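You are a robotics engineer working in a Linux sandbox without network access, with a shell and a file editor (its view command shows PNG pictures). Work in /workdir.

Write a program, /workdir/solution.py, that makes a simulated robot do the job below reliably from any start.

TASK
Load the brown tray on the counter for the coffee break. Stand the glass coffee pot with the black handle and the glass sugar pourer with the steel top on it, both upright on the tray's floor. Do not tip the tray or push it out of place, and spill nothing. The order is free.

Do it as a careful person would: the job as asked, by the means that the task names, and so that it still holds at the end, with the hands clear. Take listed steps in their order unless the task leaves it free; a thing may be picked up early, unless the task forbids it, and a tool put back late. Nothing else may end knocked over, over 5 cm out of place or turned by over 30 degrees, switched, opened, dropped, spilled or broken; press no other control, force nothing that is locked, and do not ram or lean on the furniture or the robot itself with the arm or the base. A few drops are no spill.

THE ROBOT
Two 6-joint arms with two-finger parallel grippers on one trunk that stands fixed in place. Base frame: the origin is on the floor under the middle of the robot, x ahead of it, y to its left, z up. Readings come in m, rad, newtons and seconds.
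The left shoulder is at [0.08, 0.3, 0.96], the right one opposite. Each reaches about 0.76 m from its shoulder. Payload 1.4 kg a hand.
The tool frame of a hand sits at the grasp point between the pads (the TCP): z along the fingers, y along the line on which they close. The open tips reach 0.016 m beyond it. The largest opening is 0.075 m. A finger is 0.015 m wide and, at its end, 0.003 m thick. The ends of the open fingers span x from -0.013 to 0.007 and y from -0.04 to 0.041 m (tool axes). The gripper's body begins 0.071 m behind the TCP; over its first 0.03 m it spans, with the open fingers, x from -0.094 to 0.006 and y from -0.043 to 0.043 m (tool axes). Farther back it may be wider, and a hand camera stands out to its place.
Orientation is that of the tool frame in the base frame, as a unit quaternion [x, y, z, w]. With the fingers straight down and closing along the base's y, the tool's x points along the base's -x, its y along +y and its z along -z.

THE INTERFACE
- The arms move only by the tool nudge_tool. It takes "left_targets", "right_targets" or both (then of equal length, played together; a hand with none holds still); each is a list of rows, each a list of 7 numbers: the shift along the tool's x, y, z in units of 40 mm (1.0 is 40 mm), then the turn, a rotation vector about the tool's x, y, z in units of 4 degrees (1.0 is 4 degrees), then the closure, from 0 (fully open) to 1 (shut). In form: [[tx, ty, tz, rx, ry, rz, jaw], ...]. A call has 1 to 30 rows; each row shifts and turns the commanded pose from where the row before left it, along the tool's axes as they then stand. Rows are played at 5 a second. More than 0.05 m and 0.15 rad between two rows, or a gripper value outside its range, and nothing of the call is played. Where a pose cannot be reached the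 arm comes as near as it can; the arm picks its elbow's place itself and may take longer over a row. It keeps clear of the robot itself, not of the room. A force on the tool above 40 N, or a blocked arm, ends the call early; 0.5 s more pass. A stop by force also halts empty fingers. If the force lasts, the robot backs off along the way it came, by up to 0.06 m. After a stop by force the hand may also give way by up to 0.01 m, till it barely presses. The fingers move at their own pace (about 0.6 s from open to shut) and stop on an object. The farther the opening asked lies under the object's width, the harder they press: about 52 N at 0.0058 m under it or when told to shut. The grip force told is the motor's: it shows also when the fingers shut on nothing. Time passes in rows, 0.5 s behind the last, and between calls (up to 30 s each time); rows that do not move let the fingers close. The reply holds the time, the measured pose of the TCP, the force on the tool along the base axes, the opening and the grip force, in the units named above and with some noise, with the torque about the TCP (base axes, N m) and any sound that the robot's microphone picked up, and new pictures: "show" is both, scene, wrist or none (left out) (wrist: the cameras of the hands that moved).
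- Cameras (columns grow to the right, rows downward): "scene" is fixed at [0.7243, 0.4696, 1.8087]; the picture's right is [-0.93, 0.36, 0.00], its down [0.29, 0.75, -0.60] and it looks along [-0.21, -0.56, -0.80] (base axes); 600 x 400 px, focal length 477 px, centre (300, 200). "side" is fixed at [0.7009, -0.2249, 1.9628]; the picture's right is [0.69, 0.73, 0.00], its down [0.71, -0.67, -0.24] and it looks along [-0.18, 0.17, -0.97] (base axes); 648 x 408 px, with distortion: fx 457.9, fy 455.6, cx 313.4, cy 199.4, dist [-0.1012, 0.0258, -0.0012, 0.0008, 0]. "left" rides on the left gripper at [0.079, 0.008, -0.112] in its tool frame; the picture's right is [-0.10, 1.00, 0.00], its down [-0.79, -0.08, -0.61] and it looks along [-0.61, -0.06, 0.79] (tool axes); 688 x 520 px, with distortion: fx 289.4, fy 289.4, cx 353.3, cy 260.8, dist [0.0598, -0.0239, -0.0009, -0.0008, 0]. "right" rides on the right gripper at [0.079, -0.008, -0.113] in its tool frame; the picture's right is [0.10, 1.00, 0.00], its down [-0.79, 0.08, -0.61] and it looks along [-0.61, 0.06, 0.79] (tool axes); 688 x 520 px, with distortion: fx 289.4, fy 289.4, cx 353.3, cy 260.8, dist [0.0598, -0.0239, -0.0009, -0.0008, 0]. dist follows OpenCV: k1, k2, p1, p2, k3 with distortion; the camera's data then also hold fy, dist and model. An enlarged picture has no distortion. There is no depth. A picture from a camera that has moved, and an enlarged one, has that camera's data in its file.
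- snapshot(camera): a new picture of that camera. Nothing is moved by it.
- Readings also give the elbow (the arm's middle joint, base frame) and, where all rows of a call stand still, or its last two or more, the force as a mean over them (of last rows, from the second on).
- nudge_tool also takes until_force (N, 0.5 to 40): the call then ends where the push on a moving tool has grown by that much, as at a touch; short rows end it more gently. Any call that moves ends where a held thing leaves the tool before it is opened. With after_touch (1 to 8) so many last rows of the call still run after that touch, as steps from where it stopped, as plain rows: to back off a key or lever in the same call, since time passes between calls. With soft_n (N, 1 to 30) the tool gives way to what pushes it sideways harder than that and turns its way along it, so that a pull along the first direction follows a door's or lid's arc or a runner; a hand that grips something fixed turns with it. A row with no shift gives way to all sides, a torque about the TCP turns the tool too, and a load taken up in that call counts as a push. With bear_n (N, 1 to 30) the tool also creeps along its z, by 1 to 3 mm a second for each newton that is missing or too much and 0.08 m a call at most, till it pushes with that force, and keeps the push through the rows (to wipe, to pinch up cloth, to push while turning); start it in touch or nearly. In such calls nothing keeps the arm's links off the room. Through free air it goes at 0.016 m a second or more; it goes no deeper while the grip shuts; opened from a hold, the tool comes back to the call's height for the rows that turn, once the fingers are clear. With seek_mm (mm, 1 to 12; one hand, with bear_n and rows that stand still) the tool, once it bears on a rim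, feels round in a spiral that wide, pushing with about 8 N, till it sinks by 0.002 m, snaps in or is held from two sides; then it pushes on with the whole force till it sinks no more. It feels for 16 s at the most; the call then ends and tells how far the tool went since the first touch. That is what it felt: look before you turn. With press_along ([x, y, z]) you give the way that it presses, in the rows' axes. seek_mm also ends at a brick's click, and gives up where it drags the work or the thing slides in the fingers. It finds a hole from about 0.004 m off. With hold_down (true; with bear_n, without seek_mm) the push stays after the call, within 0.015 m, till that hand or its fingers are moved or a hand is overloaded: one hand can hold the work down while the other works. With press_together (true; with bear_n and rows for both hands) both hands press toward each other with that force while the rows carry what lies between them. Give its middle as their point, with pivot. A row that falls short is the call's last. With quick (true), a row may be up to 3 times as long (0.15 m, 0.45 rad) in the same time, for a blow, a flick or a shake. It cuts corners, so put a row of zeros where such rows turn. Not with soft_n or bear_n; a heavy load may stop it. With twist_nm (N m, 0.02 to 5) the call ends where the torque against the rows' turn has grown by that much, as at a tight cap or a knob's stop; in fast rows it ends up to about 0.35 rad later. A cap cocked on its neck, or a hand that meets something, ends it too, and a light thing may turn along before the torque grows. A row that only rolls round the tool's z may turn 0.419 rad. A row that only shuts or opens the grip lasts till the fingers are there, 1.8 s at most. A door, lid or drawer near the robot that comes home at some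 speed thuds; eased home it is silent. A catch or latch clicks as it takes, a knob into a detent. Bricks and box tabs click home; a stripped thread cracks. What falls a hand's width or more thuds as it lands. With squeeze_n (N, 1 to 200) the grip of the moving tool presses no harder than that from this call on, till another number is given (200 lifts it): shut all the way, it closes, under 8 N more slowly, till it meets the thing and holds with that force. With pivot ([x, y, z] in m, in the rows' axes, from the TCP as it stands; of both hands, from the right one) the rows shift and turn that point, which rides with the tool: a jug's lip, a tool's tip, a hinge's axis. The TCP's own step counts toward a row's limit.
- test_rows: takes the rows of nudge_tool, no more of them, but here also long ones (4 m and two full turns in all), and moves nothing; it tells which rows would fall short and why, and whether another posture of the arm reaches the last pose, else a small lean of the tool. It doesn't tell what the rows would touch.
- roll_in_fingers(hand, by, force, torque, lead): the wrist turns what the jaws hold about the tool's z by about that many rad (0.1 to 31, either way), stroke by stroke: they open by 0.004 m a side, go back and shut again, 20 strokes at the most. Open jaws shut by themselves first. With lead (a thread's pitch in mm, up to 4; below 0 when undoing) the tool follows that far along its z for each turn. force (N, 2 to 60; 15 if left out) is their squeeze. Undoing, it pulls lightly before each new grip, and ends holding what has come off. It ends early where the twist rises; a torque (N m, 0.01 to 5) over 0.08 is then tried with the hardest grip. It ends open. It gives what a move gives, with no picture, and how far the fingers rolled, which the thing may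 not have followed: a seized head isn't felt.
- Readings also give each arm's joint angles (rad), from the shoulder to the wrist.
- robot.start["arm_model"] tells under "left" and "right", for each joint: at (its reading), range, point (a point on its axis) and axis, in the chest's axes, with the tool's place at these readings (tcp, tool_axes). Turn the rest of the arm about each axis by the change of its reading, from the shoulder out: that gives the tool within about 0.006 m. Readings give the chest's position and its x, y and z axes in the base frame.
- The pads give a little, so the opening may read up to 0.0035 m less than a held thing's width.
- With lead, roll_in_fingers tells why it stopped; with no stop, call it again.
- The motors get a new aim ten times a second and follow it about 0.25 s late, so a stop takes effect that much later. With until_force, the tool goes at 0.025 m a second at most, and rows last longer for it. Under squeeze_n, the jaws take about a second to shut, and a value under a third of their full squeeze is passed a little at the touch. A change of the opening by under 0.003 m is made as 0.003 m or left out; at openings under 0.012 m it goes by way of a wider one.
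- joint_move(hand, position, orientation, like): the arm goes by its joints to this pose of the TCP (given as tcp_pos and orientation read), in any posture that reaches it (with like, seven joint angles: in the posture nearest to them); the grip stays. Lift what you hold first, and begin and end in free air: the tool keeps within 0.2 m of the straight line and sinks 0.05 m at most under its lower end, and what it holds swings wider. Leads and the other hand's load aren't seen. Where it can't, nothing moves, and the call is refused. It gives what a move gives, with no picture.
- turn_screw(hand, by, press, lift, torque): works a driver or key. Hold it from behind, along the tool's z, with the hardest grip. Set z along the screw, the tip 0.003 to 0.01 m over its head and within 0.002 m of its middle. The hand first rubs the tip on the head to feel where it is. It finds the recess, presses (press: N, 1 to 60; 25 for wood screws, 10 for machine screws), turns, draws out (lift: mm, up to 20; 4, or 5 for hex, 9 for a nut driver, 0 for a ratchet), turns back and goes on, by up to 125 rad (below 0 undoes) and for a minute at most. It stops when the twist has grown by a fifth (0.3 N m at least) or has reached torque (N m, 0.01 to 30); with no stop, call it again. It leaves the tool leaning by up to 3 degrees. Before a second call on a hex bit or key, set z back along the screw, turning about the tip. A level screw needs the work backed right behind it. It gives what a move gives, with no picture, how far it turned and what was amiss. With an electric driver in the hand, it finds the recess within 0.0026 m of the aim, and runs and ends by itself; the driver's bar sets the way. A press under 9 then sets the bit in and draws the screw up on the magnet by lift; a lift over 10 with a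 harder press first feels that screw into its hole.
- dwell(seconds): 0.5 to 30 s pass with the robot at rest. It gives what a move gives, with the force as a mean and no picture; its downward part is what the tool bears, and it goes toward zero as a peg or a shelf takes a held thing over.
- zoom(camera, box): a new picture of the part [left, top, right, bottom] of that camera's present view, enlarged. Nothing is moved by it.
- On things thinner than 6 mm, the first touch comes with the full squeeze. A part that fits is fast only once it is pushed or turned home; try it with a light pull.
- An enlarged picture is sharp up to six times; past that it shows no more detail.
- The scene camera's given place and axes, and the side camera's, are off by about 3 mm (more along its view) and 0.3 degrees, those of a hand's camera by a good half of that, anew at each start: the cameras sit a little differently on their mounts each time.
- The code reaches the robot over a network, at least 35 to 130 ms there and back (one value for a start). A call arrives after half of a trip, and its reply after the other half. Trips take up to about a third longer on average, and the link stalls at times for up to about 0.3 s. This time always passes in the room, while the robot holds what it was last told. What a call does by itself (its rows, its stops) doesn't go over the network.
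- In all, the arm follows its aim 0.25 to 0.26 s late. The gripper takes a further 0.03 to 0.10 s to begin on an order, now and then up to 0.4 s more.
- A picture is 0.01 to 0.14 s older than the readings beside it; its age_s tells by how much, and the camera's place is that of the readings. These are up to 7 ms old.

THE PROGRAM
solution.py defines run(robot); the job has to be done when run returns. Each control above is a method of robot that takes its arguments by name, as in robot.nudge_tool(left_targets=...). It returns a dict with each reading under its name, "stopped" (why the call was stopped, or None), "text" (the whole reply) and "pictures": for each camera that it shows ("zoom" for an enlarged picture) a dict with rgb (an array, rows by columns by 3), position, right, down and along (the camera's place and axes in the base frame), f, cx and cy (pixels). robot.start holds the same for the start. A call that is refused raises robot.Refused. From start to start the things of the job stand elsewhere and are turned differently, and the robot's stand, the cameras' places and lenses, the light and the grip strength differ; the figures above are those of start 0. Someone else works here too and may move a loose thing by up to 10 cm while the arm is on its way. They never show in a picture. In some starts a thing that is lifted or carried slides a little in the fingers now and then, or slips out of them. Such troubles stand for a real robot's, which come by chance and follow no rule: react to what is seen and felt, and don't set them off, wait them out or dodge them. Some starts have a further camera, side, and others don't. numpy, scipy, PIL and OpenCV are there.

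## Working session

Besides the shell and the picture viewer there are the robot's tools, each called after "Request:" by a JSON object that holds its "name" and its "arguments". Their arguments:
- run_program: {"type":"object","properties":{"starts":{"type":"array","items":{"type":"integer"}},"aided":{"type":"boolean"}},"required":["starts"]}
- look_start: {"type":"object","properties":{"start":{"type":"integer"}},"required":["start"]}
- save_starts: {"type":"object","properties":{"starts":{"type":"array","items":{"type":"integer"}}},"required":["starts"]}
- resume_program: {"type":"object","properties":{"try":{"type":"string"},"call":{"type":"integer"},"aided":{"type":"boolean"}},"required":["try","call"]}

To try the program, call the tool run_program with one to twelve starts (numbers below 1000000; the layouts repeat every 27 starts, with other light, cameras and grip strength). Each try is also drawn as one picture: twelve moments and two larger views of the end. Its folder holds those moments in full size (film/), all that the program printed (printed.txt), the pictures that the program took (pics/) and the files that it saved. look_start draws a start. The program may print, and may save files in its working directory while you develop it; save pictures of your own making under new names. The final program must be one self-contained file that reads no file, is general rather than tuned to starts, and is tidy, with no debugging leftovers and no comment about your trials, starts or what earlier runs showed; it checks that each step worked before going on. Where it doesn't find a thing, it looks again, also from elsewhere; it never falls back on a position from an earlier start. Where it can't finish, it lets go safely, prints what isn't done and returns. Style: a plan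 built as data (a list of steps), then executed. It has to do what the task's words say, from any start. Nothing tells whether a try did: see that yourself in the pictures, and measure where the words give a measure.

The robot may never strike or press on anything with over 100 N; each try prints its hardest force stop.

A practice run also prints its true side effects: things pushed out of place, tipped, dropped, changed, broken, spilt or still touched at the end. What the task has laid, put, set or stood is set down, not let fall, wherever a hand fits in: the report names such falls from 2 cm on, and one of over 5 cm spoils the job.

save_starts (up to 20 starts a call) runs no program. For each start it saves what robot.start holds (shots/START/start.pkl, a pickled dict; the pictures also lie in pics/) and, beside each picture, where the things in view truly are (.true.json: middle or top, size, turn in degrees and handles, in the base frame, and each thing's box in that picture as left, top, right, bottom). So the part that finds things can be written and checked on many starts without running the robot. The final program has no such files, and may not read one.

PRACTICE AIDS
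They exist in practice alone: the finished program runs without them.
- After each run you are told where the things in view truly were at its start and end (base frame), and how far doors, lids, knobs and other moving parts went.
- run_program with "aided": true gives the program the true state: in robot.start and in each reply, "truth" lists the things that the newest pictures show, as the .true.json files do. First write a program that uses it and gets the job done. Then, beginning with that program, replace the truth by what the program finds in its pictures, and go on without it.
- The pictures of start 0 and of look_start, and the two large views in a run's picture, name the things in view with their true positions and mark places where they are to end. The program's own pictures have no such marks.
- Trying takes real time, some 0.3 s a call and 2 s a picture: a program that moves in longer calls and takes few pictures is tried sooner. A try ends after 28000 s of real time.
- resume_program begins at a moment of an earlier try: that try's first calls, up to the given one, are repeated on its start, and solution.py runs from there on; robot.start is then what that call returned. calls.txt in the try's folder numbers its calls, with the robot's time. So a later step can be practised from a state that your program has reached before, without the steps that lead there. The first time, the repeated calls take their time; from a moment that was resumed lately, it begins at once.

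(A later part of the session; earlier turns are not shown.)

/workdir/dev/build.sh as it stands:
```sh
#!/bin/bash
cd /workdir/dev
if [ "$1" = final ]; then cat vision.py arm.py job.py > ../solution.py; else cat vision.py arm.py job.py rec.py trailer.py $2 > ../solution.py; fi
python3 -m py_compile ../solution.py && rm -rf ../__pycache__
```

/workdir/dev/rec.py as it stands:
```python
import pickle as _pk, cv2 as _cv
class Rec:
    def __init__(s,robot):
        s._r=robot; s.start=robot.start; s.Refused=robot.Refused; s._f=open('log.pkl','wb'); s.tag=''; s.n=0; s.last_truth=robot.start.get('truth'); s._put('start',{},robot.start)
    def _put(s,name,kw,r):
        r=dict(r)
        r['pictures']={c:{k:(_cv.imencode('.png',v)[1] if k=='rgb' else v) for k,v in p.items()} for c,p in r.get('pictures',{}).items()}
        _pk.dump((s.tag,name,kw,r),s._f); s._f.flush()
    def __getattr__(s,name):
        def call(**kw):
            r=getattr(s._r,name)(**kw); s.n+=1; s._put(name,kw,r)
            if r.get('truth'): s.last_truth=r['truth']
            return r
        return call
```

```bash
cd /workdir/dev && cat job.py
```

```text
# ---------------------------------------------------------------- things

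@dataclass(eq=False)
class Thing:
    name: str
    outline: object          # its edges, as seen from a place
    height: float
    size: float              # radius of a ball that holds it
    turns: object            # the turns that make it look different
    sweep: tuple             # outline, turns and tile for a search of the whole counter
    sure: float              # a fit this good needs no second search
    discs: tuple = ()        # its footprint: (x, y, radius), the body first
    grips: tuple = ()        # (distance from its axis, height, tilt of the fingers), the best first
    width: float = 0.0       # between the fingers
    weight: float = 0.0
    pose: Pose = None
    arm: Arm = None
    grip: tuple = None
    spot: Pose = None        # where it is to stand
    held: Pose = None        # its pose in the tool's frame
    loaded: bool = False

    @property
    def round(self):
        return len(self.turns) == 1

    @property
    def radius(self):
        return self.discs[0][2]

    @property
    def in_hand(self):
        return self.held is not None and abs(self.arm.opening - self.width) < 0.009

    def tool_at(self, pose):
        distance, height, tilt = self.grip
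        return pose @ Pose([distance, 0, height], tool_axes(np.pi, tilt))


def make_things():
    tray_turns = np.radians(np.arange(-90, 90, 3))
    tray = Thing("tray", tray_outline, TRAY_HEIGHT, 0.15, tray_turns, (tray_outline, tray_turns[::2], 0.15), 0.5)
    pot = Thing("coffee pot", pot_outline, 0.143, 0.12, np.radians(np.arange(-180, 180, 5)), (collar_outline, [0], 0.075),
                0.45, ((0, 0, 0.0585), (0.08, 0, TUBE), (HANDLE[-1, 0], 0, TUBE)), ((0.065, 0.107, 72), (0.065, 0.11, 79)), 0.016, 5.6)
    pourer = Thing("sugar pourer", pourer_outline, 0.135, 0.07, [0], (pourer_outline, [0], 0.075),
                   0.42, ((0, 0, 0.034),), ((0, 0.08, 62), (0, 0.097, 70), (0, 0.115, 78)), 0.058, 6.5)
    return tray, pot, pourer


# ---------------------------------------------------------------- choosing places
# A place is a row of x, y and yaw. Each gap that it leaves costs the more, the narrower it is.

CARRY_HEIGHT = TRAY_HEIGHT + 0.017
HAND_DISCS = [(back, side * across, radius) for side in (1, -1) for back, across, radius in
              ((-0.008, 0.036, 0.008), (0.012, 0.04, 0.011), (0.035, 0.046, 0.014), (0.06, 0.053, 0.018))]
HAND_DISCS += [(0.1, 0, 0.05), (0.15, 0, 0.05)]
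WALL_GAPS = np.array([0.01, 0.013, 0.016, 0.019, 0.023, 0.028, 0.035])


def place_of(pose):
    return np.array([[*pose.at[:2], pose.yaw]])


def wrapped(angle):
    return (angle + np.pi) % (2 * np.pi) - np.pi


def tightness(gap):
    return np.exp(np.minimum(-gap / 0.005, 30))


def disc_at(places, along, across=0.0):
    return places[:, :2] + (along * radial(places[:, 2]) + across * radial(places[:, 2] + np.pi / 2))[:, :2]


def wall_gaps(tray, points, radius):
    """From discs to the inner faces of the tray's two nearer walls."""
    return TRAY_HALF - TRAY_WALL - radius - np.abs((points - tray.at[:2]) @ tray.axes[:2, :2])


def crowding(thing, grip, places, other, other_places):
    """The cost of a held thing and its hand at each of `places`, beside `other` at each of `other_places`."""
    discs = [*thing.discs, *((grip[0] + back, across, radius) for back, across, radius in HAND_DISCS)]
    gap = np.inf
    for mine, theirs in itertools.product(discs, other.discs):
        gap = np.minimum(gap, cdist(disc_at(places, *mine[:2]), disc_at(other_places, *theirs[:2])) - mine[2] - theirs[2])
    return tightness(gap - 0.003)


def strain(thing, grip, places):
    """The cost of stretching the arm and bending its wrist to hold a thing high over each of `places`."""
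    distance, height, tilt = grip
    give = thing.weight / 6.0
    at = np.c_[disc_at(places, distance), np.full(len(places), COUNTER + height + CARRY_HEIGHT + 0.05 * give)]
    spare = thing.arm.spare_reach(at, tool_axes(places[:, 2] + np.pi, tilt + 8 * give))
    bend = wrapped(places[:, 2] - np.arctan2(*(thing.arm.points[0] - at).T[1::-1]))
    return tightness(spare - 0.008) + 0.1 * bend ** 2 + 0.1 * thing.grips.index(grip)


def yaws_for(thing, xy):
    """Turns of a thing at `xy` that point its grip roughly at its arm."""
    return np.arctan2(*(thing.arm.points[0, :2] - xy)[::-1]) + np.radians(np.arange(-35, 36, 7))


def spots(thing, grip, tray, start):
    """The likelier places in the tray for a thing that comes from `start`, and their costs."""
    rows = (np.r_[half - WALL_GAPS, WALL_GAPS - half] for half in TRAY_HALF - TRAY_WALL - thing.radius)
    grid = tray.at[:2] + np.array(list(itertools.product(*rows))) @ tray.axes[:2, :2].T
    places = np.array([[*xy, yaw] for xy, yaw in itertools.product(grid, yaws_for(thing, tray.at[:2]))])
    cost = tightness(wall_gaps(tray, places[:, :2], thing.radius)).sum(1) + strain(thing, grip, places)
    if not thing.round:
        along, _, radius = thing.discs[-1]
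        inside = wall_gaps(tray, disc_at(places, along), radius).min(1)
        cost += tightness(np.maximum(inside, -inside - TRAY_WALL - 2 * radius)) + 0.25 * (inside < 0)
    cost += 0.3 * np.linalg.norm(places[:, :2] - start[:, :2], axis=1)
    keep = cost < cost.min() + 1.0
    return places[keep], cost[keep]


def best_spot(thing, grip, start, tray, other):
    """The cost and place in the tray that suit a thing coming from `start`, with room left for `other`."""
    places, cost = spots(thing, grip, tray, start)
    way = np.c_[places[:, :2] - start[:, :2], wrapped(places[:, 2] - start[:, 2])]
    cost += np.max([crowding(thing, grip, start + share * way, other, place_of(other.pose))[:, 0]
                    for share in np.linspace(0.125, 1, 8)], axis=0)
    if not other.loaded:
        theirs, their_cost = spots(other, other.grips[-1], tray, place_of(other.pose))
        cost += (their_cost[:, None] + crowding(other, other.grips[-1], theirs, thing, places)).min(0)
    return cost.min(), places[cost.argmin()]


# ---------------------------------------------------------------- the job

FAIR = 0.33
FAR_SPANS = ([-5, -2.5, 0, 2.5, 5], [-4, 0, 4], [-4, 0, 4], [-0.018, -0.009, 0, 0.009, 0.018])
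NEAR_SPANS = ([0], [-5, -2.5, 0, 2.5, 5], [0], [-0.005, 0, 0.005])


class Job:
    def __init__(self, robot):
        self.robot = robot
        self.arms = [Arm(robot, side) for side in ("left", "right")]
        self.cameras = {name: View(picture) for name, picture in robot.start["pictures"].items() if name in ("scene", "side")}
        self.tray, *self.things = make_things()

    def other(self, thing):
        return next(other for other in self.things if other is not thing)

    def upright(self, thing, pose):
        """A thing stood up at the place of `pose`, on whatever lies under it."""
        inside = thing is not self.tray and wall_gaps(self.tray.pose, pose.at[:2], 0).min() > 0
        return standing(*pose.at[:2], COUNTER + TRAY_FLOOR * inside, pose.yaw)

    # ------------------------------------------------------------ seeing

    def sight(self, thing, guess, reach=0.025):
        """Fits a thing near `guess` in enlarged pictures of the fixed cameras, and merges the fits."""
        fits, middle = [], guess.place(UP * thing.height / 2)
        for name, view in self.cameras.items():
            centre = view.project(middle)
            half = view.focal[0] * (thing.size + reach) / np.linalg.norm(middle - view.camera.at)
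            if view.shows(centre):
                box = np.clip([centre - half, centre + half], 0, view.size).astype(int).ravel().tolist()
                close = View(self.robot.zoom(camera=name, box=box)["pictures"]["zoom"], 1.5)
                fits.append(match_standing(close, thing.outline, guess, thing.turns, reach))
        best = max(fits, key=lambda fit: fit.quality, default=Fit(guess, 0.0))
        steps = [fit.pose.offset(best.pose) for fit in fits if fit.quality > max(FAIR, 0.6 * best.quality)]
        step = np.mean([step for step in steps if np.linalg.norm(step[:3]) < 0.025 and abs(step[5]) < 0.2] or [np.zeros(6)], axis=0)
        return Fit(best.pose.moved(step[:3], step[3:]), best.quality)

    def guesses(self, thing):
        if thing.pose is not None:
            yield thing.pose
        for name in self.cameras:
            yield from sweep(View(self.robot.snapshot(camera=name)["pictures"][name], 1.0), *thing.sweep)[:3]

    def search(self, thing):
        """The best fit of a thing: where it last was, or else anywhere on the counter."""
        best = Fit(thing.pose, 0.0)
        for guess in self.guesses(thing):
            best = max(best, self.sight(thing, self.upright(thing, guess)), key=lambda fit: fit.quality)
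            if best.quality > thing.sure:
                break
        return best

    def follow(self, thing):
        """Brings a thing's place up to date if it can be seen; gives how far it has moved, or None."""
        fit, before = self.search(thing), thing.pose
        if fit.quality < FAIR:
            return None
        thing.pose = standing(*fit.pose.at, fit.pose.yaw)
        step = thing.pose.offset(before or thing.pose)
        return np.linalg.norm(step[:3]) + thing.size * abs(step[5])

    def find(self, thing):
        """Finds a thing in the fixed cameras or else, with the hands held elsewhere, in theirs too."""
        if self.follow(thing) is not None:
            return
        fits = []
        for arm in self.arms:
            arm.move(Pose([0.4, 0.55 * arm.points[0, 1], COUNTER + 0.22], tool_axes(0.0, 25)), 0.03)
            view = arm.view()
            fits += [match_standing(view, thing.outline, self.upright(thing, guess), thing.turns, 0.03)
                     for guess in sweep(view, *thing.sweep)[:3]]
            best = max(fits, key=lambda fit: fit.quality)
            thing.pose = self.upright(thing, best.pose)
            found = self.follow(thing) is not None or best.quality > thing.sure
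            self.park(arm)
            if found:
                return
        raise Setback(f"the {thing.name} is not to be seen")

    def match(self, thing, guess, spans, reach):
        rolls, pitches, yaws, ranges = spans
        view = thing.arm.view()
        hide_walls(view, self.tray.pose, guess.at)
        return match_close(view, thing.outline, guess, (rolls, pitches, [0] if thing.round else yaws, ranges), reach)

    def home_in(self, thing, spans, reach):
        """Sees with the hand's camera where the tool truly is beside the thing."""
        arm, fit = thing.arm, self.match(thing, thing.pose, spans, reach)
        tool = thing.pose @ fit.pose.inverse() @ arm.pose
        if fit.quality < 0.4 or np.linalg.norm(tool.at - arm.pose.at) > reach:
            raise Setback(f"the hand does not see the {thing.name} where it was")
        arm.skew = arm.read.inverse() @ tool

    def check_hold(self, thing):
        """Makes sure that the thing is in the fingers, and sees how it sits there."""
        arm = thing.arm
        if not thing.in_hand:
            raise Setback(f"the {thing.name} is not in the fingers")
        fit = self.match(thing, arm.pose @ thing.held, NEAR_SPANS, 0.02)
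        if fit.quality < 0.42:
            fit = max(fit, self.match(thing, arm.pose @ thing.held, FAR_SPANS, 0.05), key=lambda fit: fit.quality)
        if fit.quality > FAIR:
            thing.held = arm.pose.inverse() @ fit.pose
        arm.centre = thing.held.place(UP * thing.height / 2)

    # ------------------------------------------------------------ moving

    def park(self, arm):
        side = arm.points[0, 1]
        arm.move(Pose([0.35, side, COUNTER + 0.13], tool_axes(0.0, 65)), 0.03)

    def bring(self, thing, pose, pace, within=None):
        thing.arm.move(pose @ thing.held.inverse(), pace, within)

    # ------------------------------------------------------------ steps

    def raise_hands(self, _):
        for arm in self.arms:
            arm.move(Pose([min(arm.pose.at[0], 0.36), arm.pose.at[1], COUNTER + 0.09], arm.pose.axes), 0.03)
            self.park(arm)

    def survey(self, thing):
        for each in (self.tray, *self.things):
            self.find(each)
        for each, arm in zip(sorted(self.things, key=lambda each: -each.pose.at[1]), self.arms):
            each.arm = each.arm or arm
            each.loaded = wall_gaps(self.tray.pose, each.pose.at[:2], each.radius).min() > -0.006

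    def choose(self, thing):
        """Picks the grip, the side to come from and the place in the tray."""
        other, options = self.other(thing), []
        yaws = yaws_for(thing, thing.pose.at[:2]) if thing.round else [thing.pose.yaw]
        starts = np.array([[*thing.pose.at[:2], yaw] for yaw in yaws])
        for grip in thing.grips:
            costs = strain(thing, grip, starts) + crowding(thing, grip, starts, other, place_of(other.pose))[:, 0]
            start = starts[[costs.argmin()]]
            cost, spot = best_spot(thing, grip, start, self.tray.pose, other)
            options.append((costs.min() + cost, grip, start[0], spot))
        _, thing.grip, start, spot = min(options, key=lambda option: option[0])
        thing.pose = standing(*thing.pose.at, start[2])
        thing.spot = standing(*spot[:2], COUNTER + TRAY_FLOOR, spot[2])

    def approach(self, thing):
        """Comes up to the thing in stages, seeing at each that it still stands there."""
        arm = thing.arm
        for back, rise, spans, reach in ((0.11, 0.015, FAR_SPANS, 0.06), (0.06, 0.0, NEAR_SPANS, 0.02)):
            arm.move(thing.tool_at(thing.pose).moved(back * thing.pose.axes[:, 0] + rise * UP), 0.025, 0.006)
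            seen = self.search(thing)
            if seen.quality > thing.sure and np.linalg.norm(seen.pose.at - thing.pose.at) > 0.02:
                raise Setback(f"the {thing.name} has moved")
            self.home_in(thing, spans, reach)
        for back in (0.032, 0.014, 0.0, 0.0):
            arm.move(thing.tool_at(thing.pose).moved(back * thing.pose.axes[:, 0]), 0.012, 0.002)
            self.home_in(thing, NEAR_SPANS, 0.02)
            if np.linalg.norm(thing.tool_at(thing.pose).at - arm.pose.at) < 0.003:
                return

    def grasp(self, thing):
        thing.held = thing.arm.pose.inverse() @ thing.pose
        thing.arm.grip(1.0)
        self.check_hold(thing)

    def lift(self, thing):
        arm, now = thing.arm, thing.arm.pose @ thing.held
        up = standing(*now.at[:2], COUNTER + CARRY_HEIGHT, now.yaw)
        arm.weight = thing.weight
        if arm.stopped:
            arm.place_aim(arm.pose)
        arm.play([arm.aim_for(arm.pose.moved(0.003 * UP)), arm.aim_for(up @ thing.held.inverse())], 0.008)
        self.check_hold(thing)
        self.bring(thing, up, 0.006, 0.004)

    def carry(self, thing):
        """Goes over the place in the tray in short legs, upright and just clear of the rim."""
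        for _ in range(12):
            now = thing.arm.pose @ thing.held
            way = np.r_[thing.spot.at[:2] - now.at[:2], wrapped(thing.spot.yaw - now.yaw)]
            legs = np.ceil(np.linalg.norm(way[:2]) / 0.075)
            x, y, yaw = place_of(now)[0] + way / legs
            self.bring(thing, standing(x, y, COUNTER + CARRY_HEIGHT, yaw), 0.012, 0.006)
            self.check_hold(thing)
            if legs == 1:
                return

    def line_up(self, thing):
        """Sees the tray and the held thing in the same cameras, and brings it right over its place."""
        arm, other = thing.arm, self.other(thing)
        for _ in range(3):
            now = arm.pose @ thing.held
            if max(self.follow(each) or 0.0 for each in (self.tray, other)) > 0.008:
                spot = best_spot(thing, thing.grip, place_of(now), self.tray.pose, other)[1]
                thing.spot = standing(*spot[:2], COUNTER + TRAY_FLOOR, spot[2])
            seen = self.sight(thing, now)
            if seen.quality > FAIR:
                arm.skew = arm.read.inverse() @ arm.pose.moved(seen.pose.at - now.at)
            if np.linalg.norm((arm.pose @ thing.held).at[:2] - thing.spot.at[:2]) < 0.012:
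                return
            self.carry(thing)
        raise Setback(f"the {thing.name} does not come over its place")

    def set_down(self, thing):
        arm = thing.arm
        self.bring(thing, standing(*thing.spot.at[:2], COUNTER + CARRY_HEIGHT - 0.006, thing.spot.yaw), 0.007, 0.004)
        self.bring(thing, thing.spot.moved(0.013 * UP), 0.007, 0.004)
        self.check_hold(thing)
        goal = thing.spot.moved(-0.002 * UP) @ thing.held.inverse()
        touch = arm.aim_for(goal)
        arm.weight = 0.0
        arm.play([touch, arm.aim_for(goal)], 0.006)
        self.check_hold(thing)
        now = arm.pose @ thing.held
        if now.at[2] - thing.spot.at[2] > 0.014 or now.lean > np.radians(7):
            raise Setback(f"the {thing.name} does not stand flat")

    def let_go(self, thing):
        arm = thing.arm
        if thing.held is not None:
            now = arm.pose @ thing.held
            thing.pose, thing.held = standing(*now.at, now.yaw), None
        arm.weight = 0.0
        arm.grip(0.0)
        arm.move(arm.pose.moved(-0.11 * unit(arm.pose.axes[:, 2] * [1, 1, 0]) + 0.01 * UP), 0.015)
        self.park(arm)

    def confirm(self, thing):
        self.survey(thing)
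        if not thing.loaded:
            raise Setback(f"the {thing.name} does not stand in the tray")

    def put_back(self, thing):
        """Stands what is still in the fingers where it was taken from."""
        thing.spot = thing.pose
        for action in (self.lift, self.carry, self.set_down):
            action(thing)


# ---------------------------------------------------------------- the plan

Step = namedtuple("Step", "action thing")
SETBACKS = 12


def make_plan(job):
    plan = [Step(job.raise_hands, None), Step(job.survey, None)]
    for thing in job.things:
        plan += [Step(action, thing) for action in (job.choose, job.approach, job.grasp, job.lift, job.carry,
                                                    job.line_up, job.set_down, job.let_go, job.confirm)]
    return plan


def after_setback(job, plan, thing):
    """The steps that are left: on from the lift if the thing is still held, else from a new look at the counter."""
    if thing is not None and thing.in_hand:
        return plan[plan.index(Step(job.lift, thing)):]
    return ([] if thing is None else [Step(job.let_go, thing)]) + plan[1:]


def execute(job, steps):
    """Does the steps; gives the one that met a setback, if any did."""
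    for step in steps:
        try:
            if step.thing is None or not step.thing.loaded:
                step.action(step.thing)
        except (Setback, job.robot.Refused) as setback:
            print(f"{step.action.__name__}: {setback}")
            return step
    return None


def run(robot):
    job = Job(robot)
    steps = plan = make_plan(job)
    for _ in range(SETBACKS):
        failed = execute(job, steps)
        if failed is None and all(thing.loaded for thing in job.things):
            print("Both things stand on the tray.")
            return
        steps = after_setback(job, plan, failed and failed.thing)
    if failed and failed.thing:
        if failed.thing.in_hand:
            execute(job, [Step(job.put_back, failed.thing)])
        execute(job, [Step(job.let_go, failed.thing)])
    print("Not on the tray:", ", ".join(thing.name for thing in job.things if not thing.loaded))
```

```bash
cd /workdir/dev && ./build.sh dev && ls ../runs
```

```text
003_start10
003_start5
004_start10
004_start5
005_start10
006_start10
007_start0
007_start1
007_start15
007_start19
007_start24
007_start28
007_start4
007_start7
008_start7
009_start7
010_start7
011_start7
012_start5
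013_start5
014_start5
```

Request:
{"name": "run_program", "arguments": {"starts": [4,0,25,7,1,10], "aided": true}}

```text
start 4: the program ran to its end; ended at 270 s after 204 calls; force stops 0; side effects: none; picture: runs/015_start4/film.png
truly, at the start (base frame, m): glass carafe middle [0.602, 0.14, 0.982], turned 180.0 degrees; fruit tray middle [0.649, -0.212, 0.925], turned 0.0 degrees; sugar pourer middle [0.666, -0.397, 0.977], turned -177.0 degrees; dishwasher start key middle [0.474, -0.156, 0.826], slid to -0.0 (shut 0.0, open 0.002); dishwasher cancel key middle [0.474, -0.086, 0.826], slid to -0.0 (shut 0.0, open 0.002)
truly, at the end (base frame, m): glass carafe middle [0.617, 0.132, 0.982], turned -180.0 degrees; fruit tray middle [0.614, -0.177, 0.925], turned -1.0 degrees; sugar pourer middle [0.666, -0.397, 0.977], turned -177.0 degrees; dishwasher start key middle [0.474, -0.156, 0.826], slid to -0.0 (shut 0.0, open 0.002); dishwasher cancel key middle [0.474, -0.086, 0.826], slid to -0.0 (shut 0.0, open 0.002)
truly, parts that move: dishwasher start key slides from 0 (shut) to 2 (open) mm: -0 at the start, -0 to -0 on the way, -0 at the end; dishwasher cancel key slides from 0 (shut) to 2 (open) mm: -0 at the start, -0 to -0 on the way, -0 at the end; carafe brewer lid turns from 0 (shut) to 75 (open) degrees: -0 at the start, -0 to -0 on the way, -0 at the end; carafe brewer twelve oz key slides from 0 (shut) to 2 (open) mm: -0 at the start, -0 to -0 on the way, -0 at the end; carafe brewer sixteen oz key slides from 0 (shut) to 2 (open) mm: -0 at the start, -0 to -0 on the way, -0 at the end; carafe brewer twenty-two oz key slides from 0 (shut) to 2 (open) mm: -0 at the start, -0 to -0 on the way, -0 at the end; pod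 brewer lid turns from 0 (shut) to 75 (open) degrees: -0 at the start, -0 to -0 on the way, -0 at the end; pod brewer six oz key slides from 0 (shut) to 2 (open) mm: -0 at the start, -0 to -0 on the way, -0 at the end
set_down: stopped in row 3 (left hand): the arm was blocked; the commanded pose is now the measured one
set_down: stopped in row 3 (left hand): the arm was blocked; the commanded pose is now the measured one
set_down: stopped in row 3 (left hand): the arm was blocked; the commanded pose is now the measured one
lift: stopped in row 2 (left hand): the arm was blocked; the commanded pose is now the measured one
set_down: stopped in row 4 (left hand): the arm was blocked; the commanded pose is now the measured one
set_down: stopped in row 3 (left hand): the arm was blocked; the commanded pose is now the measured one
set_down: stopped in row 3 (left hand): the arm was blocked; the commanded pose is now the measured one
set_down: stopped in row 1 (left hand): the arm was blocked; the commanded pose is now the measured one
set_down: stopped in row 5 (left hand): the arm was blocked; the commanded pose is now the measured one
lift: stopped in row 7 (left hand): the arm was blocked; the commanded pose is now the measured one
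lift: stopped in row 2 (left hand): the arm was blocked; the commanded pose is now the measured one
lift: stopped in row 7 (left hand): the arm was blocked; the commanded pose is now the measured one
Not on the tray: coffee pot, sugar pourer

start 0: the program ran to its end; ended at 210 s after 135 calls; force stops 0; side effects: none; picture: runs/015_start0/film.png
truly, at the start (base frame, m): glass carafe middle [0.652, 0.14, 0.982], turned 180.0 degrees; fruit tray middle [0.683, -0.11, 0.925], turned 106.0 degrees; sugar pourer middle [0.647, -0.36, 0.977], turned 160.0 degrees; dishwasher cancel key middle [0.524, -0.086, 0.826], slid to -0.0 (shut 0.0, open 0.002)
truly, at the end (base frame, m): glass carafe middle [0.67, -0.068, 0.986], turned 167.0 degrees; fruit tray middle [0.683, -0.11, 0.925], turned 106.0 degrees; sugar pourer middle [0.659, -0.179, 0.981], turned -161.0 degrees; dishwasher start key middle [0.524, -0.156, 0.826], slid to -0.0 (shut 0.0, open 0.002); dishwasher cancel key middle [0.524, -0.086, 0.826], slid to -0.0 (shut 0.0, open 0.002)
truly, parts that move: dishwasher cancel key slides from 0 (shut) to 2 (open) mm: -0 at the start, -0 to -0 on the way, -0 at the end; dishwasher start key slides from 0 (shut) to 2 (open) mm: -0 at the start, -0 to -0 on the way, -0 at the end; carafe brewer lid turns from 0 (shut) to 75 (open) degrees: -0 at the start, -0 to -0 on the way, -0 at the end; carafe brewer sixteen oz key slides from 0 (shut) to 2 (open) mm: -0 at the start, -0 to -0 on the way, -0 at the end; carafe brewer twelve oz key slides from 0 (shut) to 2 (open) mm: -0 at the start, -0 to -0 on the way, -0 at the end; carafe brewer twenty-two oz key slides from 0 (shut) to 2 (open) mm: -0 at the start, -0 to -0 on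 the way, -0 at the end; pod brewer lid turns from 0 (shut) to 75 (open) degrees: -0 at the start, -0 to -0 on the way, -0 at the end; pod brewer six oz key slides from 0 (shut) to 2 (open) mm: -0 at the start, -0 to -0 on the way, -0 at the end
approach: the coffee pot has moved
Both things stand on the tray.

start 25: the program ran to its end; ended at 219 s after 143 calls; force stops 0; side effects: none; picture: runs/015_start25/film.png
truly, at the start (base frame, m): glass carafe middle [0.602, 0.14, 0.982], turned 180.0 degrees; fruit tray middle [0.643, -0.07, 0.925], turned -76.0 degrees; sugar pourer middle [0.729, -0.294, 0.977], turned -7.0 degrees; dishwasher start key middle [0.474, -0.156, 0.826], slid to -0.0 (shut 0.0, open 0.002); dishwasher cancel key middle [0.474, -0.086, 0.826], slid to -0.0 (shut 0.0, open 0.002)
truly, at the end (base frame, m): glass carafe middle [0.64, -0.037, 0.986], turned 170.0 degrees; fruit tray middle [0.643, -0.07, 0.925], turned -76.0 degrees; sugar pourer middle [0.617, -0.136, 0.981], turned 8.0 degrees; dishwasher start key middle [0.474, -0.156, 0.826], slid to -0.0 (shut 0.0, open 0.002); dishwasher cancel key middle [0.474, -0.086, 0.826], slid to -0.0 (shut 0.0, open 0.002)
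truly, parts that move: dishwasher start key slides from 0 (shut) to 2 (open) mm: -0 at the start, -0 to -0 on the way, -0 at the end; dishwasher cancel key slides from 0 (shut) to 2 (open) mm: -0 at the start, -0 to -0 on the way, -0 at the end; carafe brewer lid turns from 0 (shut) to 75 (open) degrees: -0 at the start, -0 to -0 on the way, -0 at the end; carafe brewer twelve oz key slides from 0 (shut) to 2 (open) mm: -0 at the start, -0 to -0 on the way, -0 at the end; carafe brewer sixteen oz key slides from 0 (shut) to 2 (open) mm: -0 at the start, -0 to -0 on the way, -0 at the end; carafe brewer twenty-two oz key slides from 0 (shut) to 2 (open) mm: -0 at the start, -0 to -0 on the way, -0 at the end; pod brewer lid turns from 0 (shut) to 75 (open) degrees: -0 at the start, -0 to -0 on the way, -0 at the end; pod brewer six oz key slides from 0 (shut) to 2 (open) mm: -0 at the start, -0 to -0 on the way, -0 at the end
approach: the sugar pourer has moved
Both things stand on the tray.

start 7: the program ran to its end; ended at 181 s after 120 calls; force stops 0; side effects: none; picture: runs/015_start7/film.png
truly, at the start (base frame, m): glass carafe middle [0.602, 0.24, 0.982], turned 180.0 degrees; fruit tray middle [0.624, 0.041, 0.925], turned 176.0 degrees; sugar pourer middle [0.584, -0.148, 0.977], turned -95.0 degrees; dishwasher start key middle [0.474, -0.056, 0.826], slid to -0.0 (shut 0.0, open 0.002); dishwasher cancel key middle [0.474, 0.014, 0.826], slid to -0.0 (shut 0.0, open 0.002); spoon middle [0.726, -0.518, 0.751], turned -80.0 degrees
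truly, at the end (base frame, m): glass carafe middle [0.639, 0.077, 0.986], turned 156.0 degrees; fruit tray middle [0.624, 0.041, 0.925], turned 176.0 degrees; sugar pourer middle [0.57, -0.002, 0.981], turned -87.0 degrees; dishwasher start key middle [0.474, -0.056, 0.826], slid to -0.0 (shut 0.0, open 0.002); dishwasher cancel key middle [0.474, 0.014, 0.826], slid to -0.0 (shut 0.0, open 0.002)
truly, parts that move: dishwasher start key slides from 0 (shut) to 2 (open) mm: -0 at the start, -0 to -0 on the way, -0 at the end; dishwasher cancel key slides from 0 (shut) to 2 (open) mm: -0 at the start, -0 to -0 on the way, -0 at the end; carafe brewer lid turns from 0 (shut) to 75 (open) degrees: -0 at the start, -0 to -0 on the way, -0 at the end; carafe brewer twelve oz key slides from 0 (shut) to 2 (open) mm: -0 at the start, -0 to -0 on the way, -0 at the end; carafe brewer sixteen oz key slides from 0 (shut) to 2 (open) mm: -0 at the start, -0 to -0 on the way, -0 at the end; carafe brewer twenty-two oz key slides from 0 (shut) to 2 (open) mm: -0 at the start, -0 to -0 on the way, -0 at the end; pod brewer lid turns from 0 (shut) to 75 (open) degrees: -0 at the start, -0 to -0 on the way, -0 at the end; pod brewer six oz key slides from 0 (shut) to 2 (open) mm: -0 at the start, -0 to -0 on the way, -0 at the end
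Both things stand on the tray.

start 1: the program ran to its end; ended at 179 s after 117 calls; force stops 0; side effects: none; picture: runs/015_start1/film.png
truly, at the start (base frame, m): glass carafe middle [0.602, 0.19, 0.982], turned 180.0 degrees; fruit tray middle [0.622, -0.036, 0.925], turned -20.0 degrees; sugar pourer middle [0.717, -0.29, 0.977], turned -114.0 degrees; dishwasher start key middle [0.474, -0.106, 0.826], slid to -0.0 (shut 0.0, open 0.002); dishwasher cancel key middle [0.474, -0.036, 0.826], slid to -0.0 (shut 0.0, open 0.002)
truly, at the end (base frame, m): glass carafe middle [0.64, -0.004, 0.986], turned 143.0 degrees; fruit tray middle [0.622, -0.036, 0.925], turned -20.0 degrees; sugar pourer middle [0.558, -0.059, 0.981], turned -90.0 degrees; dishwasher start key middle [0.474, -0.106, 0.826], slid to -0.0 (shut 0.0, open 0.002); dishwasher cancel key middle [0.474, -0.036, 0.826], slid to -0.0 (shut 0.0, open 0.002)
truly, parts that move: dishwasher start key slides from 0 (shut) to 2 (open) mm: -0 at the start, -0 to -0 on the way, -0 at the end; dishwasher cancel key slides from 0 (shut) to 2 (open) mm: -0 at the start, -0 to -0 on the way, -0 at the end; carafe brewer lid turns from 0 (shut) to 75 (open) degrees: -0 at the start, -0 to -0 on the way, -0 at the end; carafe brewer twelve oz key slides from 0 (shut) to 2 (open) mm: -0 at the start, -0 to -0 on the way, -0 at the end; carafe brewer sixteen oz key slides from 0 (shut) to 2 (open) mm: -0 at the start, -0 to -0 on the way, -0 at the end; carafe brewer twenty-two oz key slides from 0 (shut) to 2 (open) mm: -0 at the start, -0 to -0 on the way, -0 at the end; pod brewer lid turns from 0 (shut) to 75 (open) degrees: -0 at the start, -0 to -0 on the way,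 -0 at the end; pod brewer six oz key slides from 0 (shut) to 2 (open) mm: -0 at the start, -0 to -0 on the way, -0 at the end
Both things stand on the tray.

start 10: the program ran to its end; ended at 244 s after 161 calls; force stops 0; side effects: none; picture: runs/015_start10/film.png
truly, at the start (base frame, m): glass carafe middle [0.602, 0.19, 0.982], turned 180.0 degrees; fruit tray middle [0.611, -0.092, 0.925], turned 4.0 degrees; sugar pourer middle [0.567, -0.274, 0.977], turned -53.0 degrees; dishwasher cancel key middle [0.474, -0.036, 0.826], slid to -0.0 (shut 0.0, open 0.002)
truly, at the end (base frame, m): glass carafe middle [0.616, -0.061, 0.986], turned 166.0 degrees; fruit tray middle [0.611, -0.092, 0.925], turned 4.0 degrees; sugar pourer middle [0.559, -0.137, 0.981], turned -30.0 degrees; dishwasher start key middle [0.474, -0.106, 0.826], slid to -0.0 (shut 0.0, open 0.002)
truly, parts that move: dishwasher cancel key slides from 0 (shut) to 2 (open) mm: -0 at the start, -0 to -0 on the way, -0 at the end; dishwasher start key slides from 0 (shut) to 2 (open) mm: -0 at the start, -0 to -0 on the way, -0 at the end; carafe brewer lid turns from 0 (shut) to 75 (open) degrees: -0 at the start, -0 to -0 on the way, -0 at the end; carafe brewer sixteen oz key slides from 0 (shut) to 2 (open) mm: -0 at the start, -0 to -0 on the way, -0 at the end; carafe brewer twelve oz key slides from 0 (shut) to 2 (open) mm: -0 at the start, -0 to -0 on the way, -0 at the end; carafe brewer twenty-two oz key slides from 0 (shut) to 2 (open) mm: -0 at the start, -0 to -0 on the way, -0 at the end; pod brewer lid turns from 0 (shut) to 75 (open) degrees: -0 at the start, -0 to -0 on the way, -0 at the end; pod brewer six oz key slides from 0 (shut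) to 2 (open) mm: -0 at the start, -0 to -0 on the way, -0 at the end
approach: the coffee pot has moved
lift: stopped in row 14 (right hand): the held thing left the tool; the commanded pose is now the measured one
Both things stand on the tray.
```

```bash
cd /workdir/runs && head -150 015_start4/diag.txt | cut -c1-200
```

```text
   move miss [ 0.3  0.   1.1 -0.1 -0.6 -0.1] W 0.0 lag [ 5. -1.] #1
   move miss [ 0.5  1.2 -1.  -0.1  0.4  0.2] W 0.0 lag [-0.2 -0.3] #2
   move miss [ 0.4 -0.6  1.1  0.1 -0.3 -0.2] W 0.0 lag [ 5.  -0.8] #3
   move miss [ 0.4  0.6 -1.5 -0.1  0.3 -0.1] W 0.0 lag [-0.7 -0.3] #4
SURVEY  #4
   sight tray [0.94, 0.86] err [ 6.8 -1.5  0. ] yaw 0.3 lean 0.2/0 foot 0.910
   sight coffee pot [0.78, 0.74] err [ 1.5 -1.7 -0.5] yaw 0.2 lean 0.2/0 foot 0.910
   sight sugar pourer [0.6, 0.48] err [ 5.3 -1.8  0.5] yaw 0.0 lean 0.5/0 foot 0.910
CHOOSE coffee pot #13
   grip (0.065, 0.107, 72) spot [ 618.2 -186.2  914. ] 153
APPROACH coffee pot #13
   move miss [ 0.2 -0.1  0.4  0.1 -0.2  0.1] W 0.0 lag [ 2.7 -0.7] #14
   sight coffee pot [0.78, 0.75] err [ 1.5 -1.7 -0.5] yaw 0.2 lean 0.2/0 foot 0.910
   match q 0.66 [-5.  -9.1 31.7 -2.7 -3.7  0.7] w 0.0749 skew [0. 0. 0. 0. 0. 0.]
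   move miss [-1.4 -1.6 -0.2 -0.1  0.4 -0.1] W 0.0 lag [ 2.2 -0.1] #18
   sight coffee pot [0.75, 0.75] err [ 1.5 -1.6 -0.5] yaw 0.2 lean 0.2/0 foot 0.910
   match q 0.68 [ 0.6  3.6  1.3  0.2 -0.2  0.4] w 0.0749 skew [ 12.7   6.  -20.    2.7   3.7  -0.7]
   move miss [ 0.5  0.1 -0.9  0.  -0.1  0.1] W 0.0 lag [-1.5  0.3] #22
   match q 0.68 [-0.3  0.4 -0.2  0.2 -0.  -0.1] w 0.0749 skew [ 12.2   3.8 -20.9   2.5   3.9  -1.1]
   move miss [-0.3  0.1 -1.5  0.1  0.1  0.1] W 0.0 lag [-7.   0.9] #25
   match q 0.65 [-1.2 -0.7  0.1 -0.   0.  -0.2] w 0.0749 skew [ 12.7   3.6 -20.5   2.3   3.9  -1. ]
   move miss [ 0.2  0.   0.5 -0.1 -0.1 -0.3] W 0.0 lag [-3.3  0.5] #27
   match q 0.60 [0.8 0.8 0.3 0.2 0.1 0.2] w 0.0749 skew [ 13.7   4.1 -20.7   2.3   3.9  -0.9]
GRASP coffee pot #28
   match q 0.61 [-1.9 -1.3  0.6 -0.2  0.2  0.4] w 0.0162 err [ 0.  -2.  -0.4] yaw -0.4 lean 0.5/0 foot 0.910
LIFT coffee pot #30
   match q 0.60 [-1.3 -0.4 -0.8 -0.   0.5  0. ] w 0.0162 err [-0.1 -3.3  3.8] yaw -0.5 lean 0.3/0 foot 0.956
   move miss [-0.2  1.7 -2.3  0.2  0.1  0. ] W 6.0 lag [43.2 -7.4] #34
CARRY coffee pot #34
   move miss [ 0.1 -0.3 -2.5 -0.  -0.   0.4] W 5.2 lag [37.3 -6. ] #36
   match q 0.54 [-3.8  1.7 -1.8  0.2  1.9  0.1] w 0.0162 err [-2.1 -1.7  2.1] yaw -0.3 lean 1.9/2 foot 0.952
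   move miss [ 2.  -0.5  0.4 -0.2 -0.1 -0.1] W 5.3 lag [45.6 -6.6] #38
   match q 0.54 [ 0.3 -0.4  0.7  0.2  0.3  0.2] w 0.0162 err [-0.1 -4.9  5.6] yaw 0.6 lean 0.6/0 foot 0.951
   move miss [-0.3 -0.1 -4.3  0.2  0.2  0. ] W 5.3 lag [42.9 -5.8] #40
   match q 0.54 [ 1.3 -2.  -0.9 -0.7 -0.9 -0.4] w 0.0162 err [ 1.3 -9.5  6.1] yaw -0.3 lean 1.4/1 foot 0.954
   move miss [-0.3 -0.  -5.2  0.4  0.5 -0.1] W 4.9 lag [42.5 -5.1] #42
   match q 0.55 [ 1.  -0.4  0.3 -0.1  0.1  0.2] w 0.0162 err [  1.5 -10.8   6.7] yaw -0.2 lean 0.6/0 foot 0.955
   move miss [ 1.1 -2.  -2.3 -0.2  0.   0.1] W 5.0 lag [43.7 -5. ] #44
   match q 0.50 [-0.1  0.7 -0.1  0.  -0.2  0.1] w 0.0162 err [ -0.8 -10.6   7.6] yaw 0.3 lean 0.4/1 foot 0.949
LINE_UP coffee pot #45
   sight tray [0.78, 0.76] err [ 6.2 -1.4  0. ] yaw 0.4 lean 0.7/0 foot 0.910
   sight sugar pourer [0.46, 0.44] err [ 4.7 -1.4  0.5] yaw 0.0 lean 0.1/0 foot 0.910
   sight coffee pot [0.55, 0.52] err [5.4 8.8 7.6] yaw 0.5 lean 0.3/1 foot 0.949
CARRY coffee pot #51
   move miss [-0.2 -0.5 -5.8  0.5  0.2 -0. ] W 4.9 lag [36.1 -4.3] #53
   match q 0.48 [-1.2 -0.2  1.3  1.2  1.7 -0.4] w 0.0162 err [3.9 7.8 9. ] yaw -0.2 lean 1.6/1 foot 0.954
   sight tray [0.81, 0.79] err [ 6.9 -1.4  0. ] yaw 0.3 lean 0.4/0 foot 0.910
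   sight sugar pourer [0.5, 0.42] err [ 5.2 -1.1  0.5] yaw 0.0 lean 0.3/0 foot 0.910
   sight coffee pot [0.58, 0.55] err [ 3.6 14.9 14. ] yaw 0.5 lean 0.5/1 foot 0.949
SET_DOWN coffee pot #60
  SETBACK stopped in row 3 (left hand): the arm was blocked; the commanded pose is now the measured one err [ 24.8 334.9  -6.5] yaw 27.2 lean 0.0/2 foot 0.913
LIFT coffee pot #62
   match q 0.52 [-0.8  0.9  1.1  0.4  0.4  0.5] w 0.0162 err [ 4.7 15.8 12.7] yaw 0.6 lean 0.7/1 foot 0.941
   move miss [-1.4  0.2  3.3  0.1 -0.1  0. ] W 5.5 lag [61.9 -6. ] #66
CARRY coffee pot #66
   move miss [ 0.5 -1.3 -2.1  0.1 -0.1  0.1] W 4.9 lag [36.7 -4.3] #68
   match q 0.49 [ 0.8 -0.7 -0.7 -0.5 -0.5 -0.1] w 0.0162 err [ 7.5 15.9 10.8] yaw 0.1 lean 0.7/2 foot 0.944
LINE_UP coffee pot #69
   sight tray [0.84, 0.82] err [ 6.9 -1.4  0. ] yaw 0.3 lean 0.3/0 foot 0.910
   sight sugar pourer [0.49, 0.44] err [ 4.6 -1.1  0.5] yaw 0.0 lean 0.0/0 foot 0.910
   sight coffee pot [0.57, 0.57] err [ 6.9  9.7 11.8] yaw 0.1 lean 2.0/1 foot 0.944
SET_DOWN coffee pot #75
  SETBACK stopped in row 3 (left hand): the arm was blocked; the commanded pose is now the measured one err [ 27.8 329.9  -7.5] yaw 27.2 lean 0.0/2 foot 0.913
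LIFT coffee pot #77
   match q 0.50 [ 0.5 -0.3  0.1 -0.2 -0.   0. ] w 0.0162 err [ 6.5  9.7 12.7] yaw -0.1 lean 0.2/1 foot 0.942
   move miss [ 0.7 -1.  -1.  -0.2 -0.2 -0.1] W 5.9 lag [56.7 -5.8] #81
CARRY coffee pot #81
   move miss [ 2.5 -2.  -4.6 -0.1  0.  -0.2] W 5.1 lag [38.8 -4.6] #83
   match q 0.50 [-1.3 -0.   0.5  0.2  0.5 -0. ] w 0.0162 err [ 3.8  9.7 10.5] yaw 0.4 lean 0.5/1 foot 0.949
LINE_UP coffee pot #84
   sight tray [0.82, 0.82] err [ 7.2 -1.4  0. ] yaw 0.3 lean 0.4/0 foot 0.910
   sight sugar pourer [0.49, 0.43] err [ 5.1 -1.1  0.5] yaw 0.0 lean 0.2/0 foot 0.910
   sight coffee pot [0.5, 0.64] err [-0.8 -0.4 11.5] yaw 66.9 lean 1.1/1 foot 0.949
SET_DOWN coffee pot #90
  SETBACK stopped in row 3 (left hand): the arm was blocked; the commanded pose is now the measured one err [ 22.8 319.9  -6.5] yaw 27.2 lean 0.0/2 foot 0.913
LIFT coffee pot #92
   match q 0.50 [ 0.9 -1.2 -0.1 -0.5 -0.1 -0.2] w 0.0162 err [ 1.3 -1.6 13.1] yaw -0.3 lean 0.4/2 foot 0.942
  SETBACK stopped in row 2 (left hand): the arm was blocked; the commanded pose is now the measured one err [ 35.  309.4  -8.5] yaw 28.2 lean 0.0/3 foot 0.912
LIFT coffee pot #96
   match q 0.50 [ 0.1 -0.1 -0.1 -0.1 -0.1 -0. ] w 0.0162 err [ 1.5 -1.3 12.3] yaw 0.2 lean 0.1/1 foot 0.942
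   move miss [-0.1 -1.2  0.7 -0.1 -0.1  0. ] W 5.7 lag [57. -6.] #100
CARRY coffee pot #100
   move miss [ 1.2 -0.3 -2.6  0.2  0.4  0. ] W 4.6 lag [44.4 -5. ] #103
   match q 0.49 [-0.1  2.8 -1.2  0.5  0.4  0.2] w 0.0162 err [ 1.8  2.  10.4] yaw 0.4 lean 0.2/1 foot 0.946
LINE_UP coffee pot #104
   sight tray [0.8, 0.81] err [ 7.2 -1.2  0. ] yaw 0.2 lean 0.4/0 foot 0.910
   sight sugar pourer [0.5, 0.45] err [ 4.6 -1.   0.5] yaw 0.0 lean 0.1/0 foot 0.910
   sight coffee pot [0.54, 0.51] err [ 6.4  9.9 10.4] yaw 0.4 lean 1.7/1 foot 0.946
SET_DOWN coffee pot #110
  SETBACK stopped in row 4 (left hand): the arm was blocked; the commanded pose is now the measured one err [ 36.8 319.9  -7.5] yaw 27.2 lean 0.0/3 foot 0.913
LIFT coffee pot #112
   match q 0.47 [ 1.3 -5.4 -0.6 -2.1 -2.7 -0.9] w 0.0162 err [ 7.4  4.3 10.6] yaw -0.8 lean 3.3/2 foot 0.944
   move miss [ 1.1 -0.7  1.7 -0.6 -0.5  0. ] W 4.9 lag [42.3 -4.8] #117
CARRY coffee pot #117
   move miss [ 0.8 -1.1 -4.8 -0.   0.1 -0.1] W 5.1 lag [41.4 -4.7] #118
   match q 0.51 [-1.2  2.3  2.1  1.3  1.8  0.7] w 0.0162 err [ 3.9 10.9  8.6] yaw 0.1 lean 2.2/2 foot 0.953
LINE_UP coffee pot #119
   sight tray [0.82, 0.84] err [ 6.2 -1.3  0. ] yaw 0.2 lean 0.4/0 foot 0.910
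   sight sugar pourer [0.47, 0.42] err [ 5.3 -1.2  0.5] yaw 0.0 lean 0.3/0 foot 0.910
   sight coffee pot [0.59, 0.55] err [ 4.  10.5  8.6] yaw 0.4 lean 0.8/2 foot 0.953
SET_DOWN coffee pot #125
  SETBACK stopped in row 3 (left hand): the arm was blocked; the commanded pose is now the measured one err [ 35.8 319.9  -7.5] yaw 27.2 lean 0.0/2 foot 0.913
LIFT coffee pot #127
   match q 0.50 [ 0.7 -0.9 -0.3 -0.4 -0.2 -0. ] w 0.0162 err [ 7.8  7.  11.6] yaw -0.1 lean 0.7/1 foot 0.945
   move miss [-0.3 -0.5 -1.5  0.1 -0.   0.1] W 5.7 lag [55.7 -5.8] #131
CARRY coffee pot #131
   move miss [-0.  -2.2 -2.9 -0.2 -0.1 -0.1] W 4.8 lag [44. -5.] #133
   match q 0.50 [-2.1  0.6  0.3  0.4  0.7 -0.1] w 0.0162 err [5.6 9.1 9.5] yaw 0.3 lean 1.0/1 foot 0.949
LINE_UP coffee pot #134
   sight tray [0.83, 0.83] err [ 7.1 -1.3  0. ] yaw 0.2 lean 0.3/0 foot 0.910
   sight sugar pourer [0.48, 0.45] err [ 4.6 -0.9  0.5] yaw 0.0 lean 0.1/0 foot 0.910
   sight coffee pot [0.55, 0.64] err [0.7 0.3 9.5] yaw 65.1 lean 0.9/0 foot 0.950
SET_DOWN coffee pot #140
  SETBACK stopped in row 3 (left hand): the arm was blocked; the commanded pose is now the measured one err [ 29.8 313.9  -5.5] yaw 27.2 lean 0.0/1 foot 0.913
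LIFT coffee pot #141
   match q 0.48 [ 1.2 -0.8  0.5 -0.4 -0.   0.1] w 0.0162 err [ 2.1 -1.7 12.8] yaw -0.0 lean 0.5/2 foot 0.944
   move miss [-1.2  1.5 -1.4  0.3  0.2 -0.1] W 5.4 lag [57.7 -5.7] #145
CARRY coffee pot #145
   move miss [ 2.7 -1.2  3.8 -0.9 -0.8 -0.1] W 5.4 lag [40.1 -4.9] #147
   match q 0.49 [-0.5 -0.  -0.4 -0.1 -0.1 -0.1] w 0.0162 err [ 0.4 -0.3 10. ] yaw 0.3 lean 1.1/1 foot 0.941
LINE_UP coffee pot #148
   sight tray [0.82, 0.84] err [ 6.8 -1.6  0. ] yaw 0.3 lean 0.4/0 foot 0.910
   sight sugar pourer [0.5, 0.42] err [ 5.3 -1.7  0.5] yaw 0.0 lean 0.4/0 foot 0.910
   sight coffee pot [0.53, 0.58] err [ 0.7  0.1 10. ] yaw 71.4 lean 0.9/1 foot 0.941
SET_DOWN coffee pot #154
  SETBACK stopped in row 1 (left hand): the arm was blocked; the commanded pose is now the measured one err [ 32.8 308.9  -8.5] yaw 27.2 lean 0.0/3 foot 0.912
LIFT coffee pot #156
   match q 0.50 [0.  0.6 1.  0.4 0.4 0.3] w 0.0162 err [ 0.8 -0.8 12.7] yaw 0.2 lean 0.8/1 foot 0.941
   move miss [ 0.   0.1  2.4 -0.3 -0.3 -0.1] W 6.0 lag [59.2 -6.3] #160
CARRY coffee pot #160
   move miss [ 1.3 -0.7 -4.3  0.   0.   0.2] W 4.7 lag [37.  -4.8] #163
   match q 0.47 [ 0.6 -1.  -1.3 -0.7 -0.8 -0.2] w 0.0162 err [ 4.2 -0.7 10.5] yaw -0.1 lean 1.1/2 foot 0.947
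LINE_UP coffee pot #164
   sight tray [0.8, 0.85] err [ 6.9 -1.4  0. ] yaw 0.2 lean 0.4/0 foot 0.910
   sight sugar pourer [0.48, 0.45] err [ 4.8 -1.6  0.5] yaw 0.0 lean 0.2/0 foot 0.910
   sight coffee pot [0.53, 0.59] err [-3.  -0.  11.5] yaw 60.5 lean 0.4/2 foot 0.946
SET_DOWN coffee pot #170
   move miss [ 1.5 -2.1 -0.9 -0.2 -0.1 -0. ] W 4.7 lag [45.3 -5. ] #171
  SETBACK stopped in row 5 (left hand): the arm was blocked; the commanded pose is now the measured one err [ 22.8 314.9  -4.5] yaw 27.2 lean 0.0/0 foot 0.914
LIFT coffee pot #172
  SETBACK stopped in row 7 (left hand): the arm was blocked; the commanded pose is now the measured one err [ 32.8 306.9  -9.5] yaw 27.2 lean 0.0/4 foot 0.913
LIFT coffee pot #174
   match q 0.49 [-0.5 -1.   1.5 -0.2  0.5  0.3] w 0.0162 err [-6.1 -1.3 13. ] yaw 0.2 lean 0.5/1 foot 0.947
  SETBACK stopped in row 2 (left hand): the arm was blocked; the commanded pose is now the measured one err [ 46.  295.4  -8.5] yaw 28.2 lean 0.0/3 foot 0.913
LIFT coffee pot #179
  SETBACK stopped in row 7 (left hand): the arm was blocked; the commanded pose is now the measured one err [ 59.  283.4 -12.5] yaw 28.2 lean 0.0/3 foot 0.916
PUT_BACK coffee pot #181
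LIFT coffee pot #181
   match q 0.49 [ 1.8 -0.4 -1.2 -1.  -1.4  0.1] w 0.0158 err [-1.8  0.4 10.5] yaw 0.7 lean 2.0/2 foot 0.945
   move miss [ 0.3 -1.2 -2.3 -0.1  0.   0.1] W 4.6 lag [37.7 -4.7] #187
```

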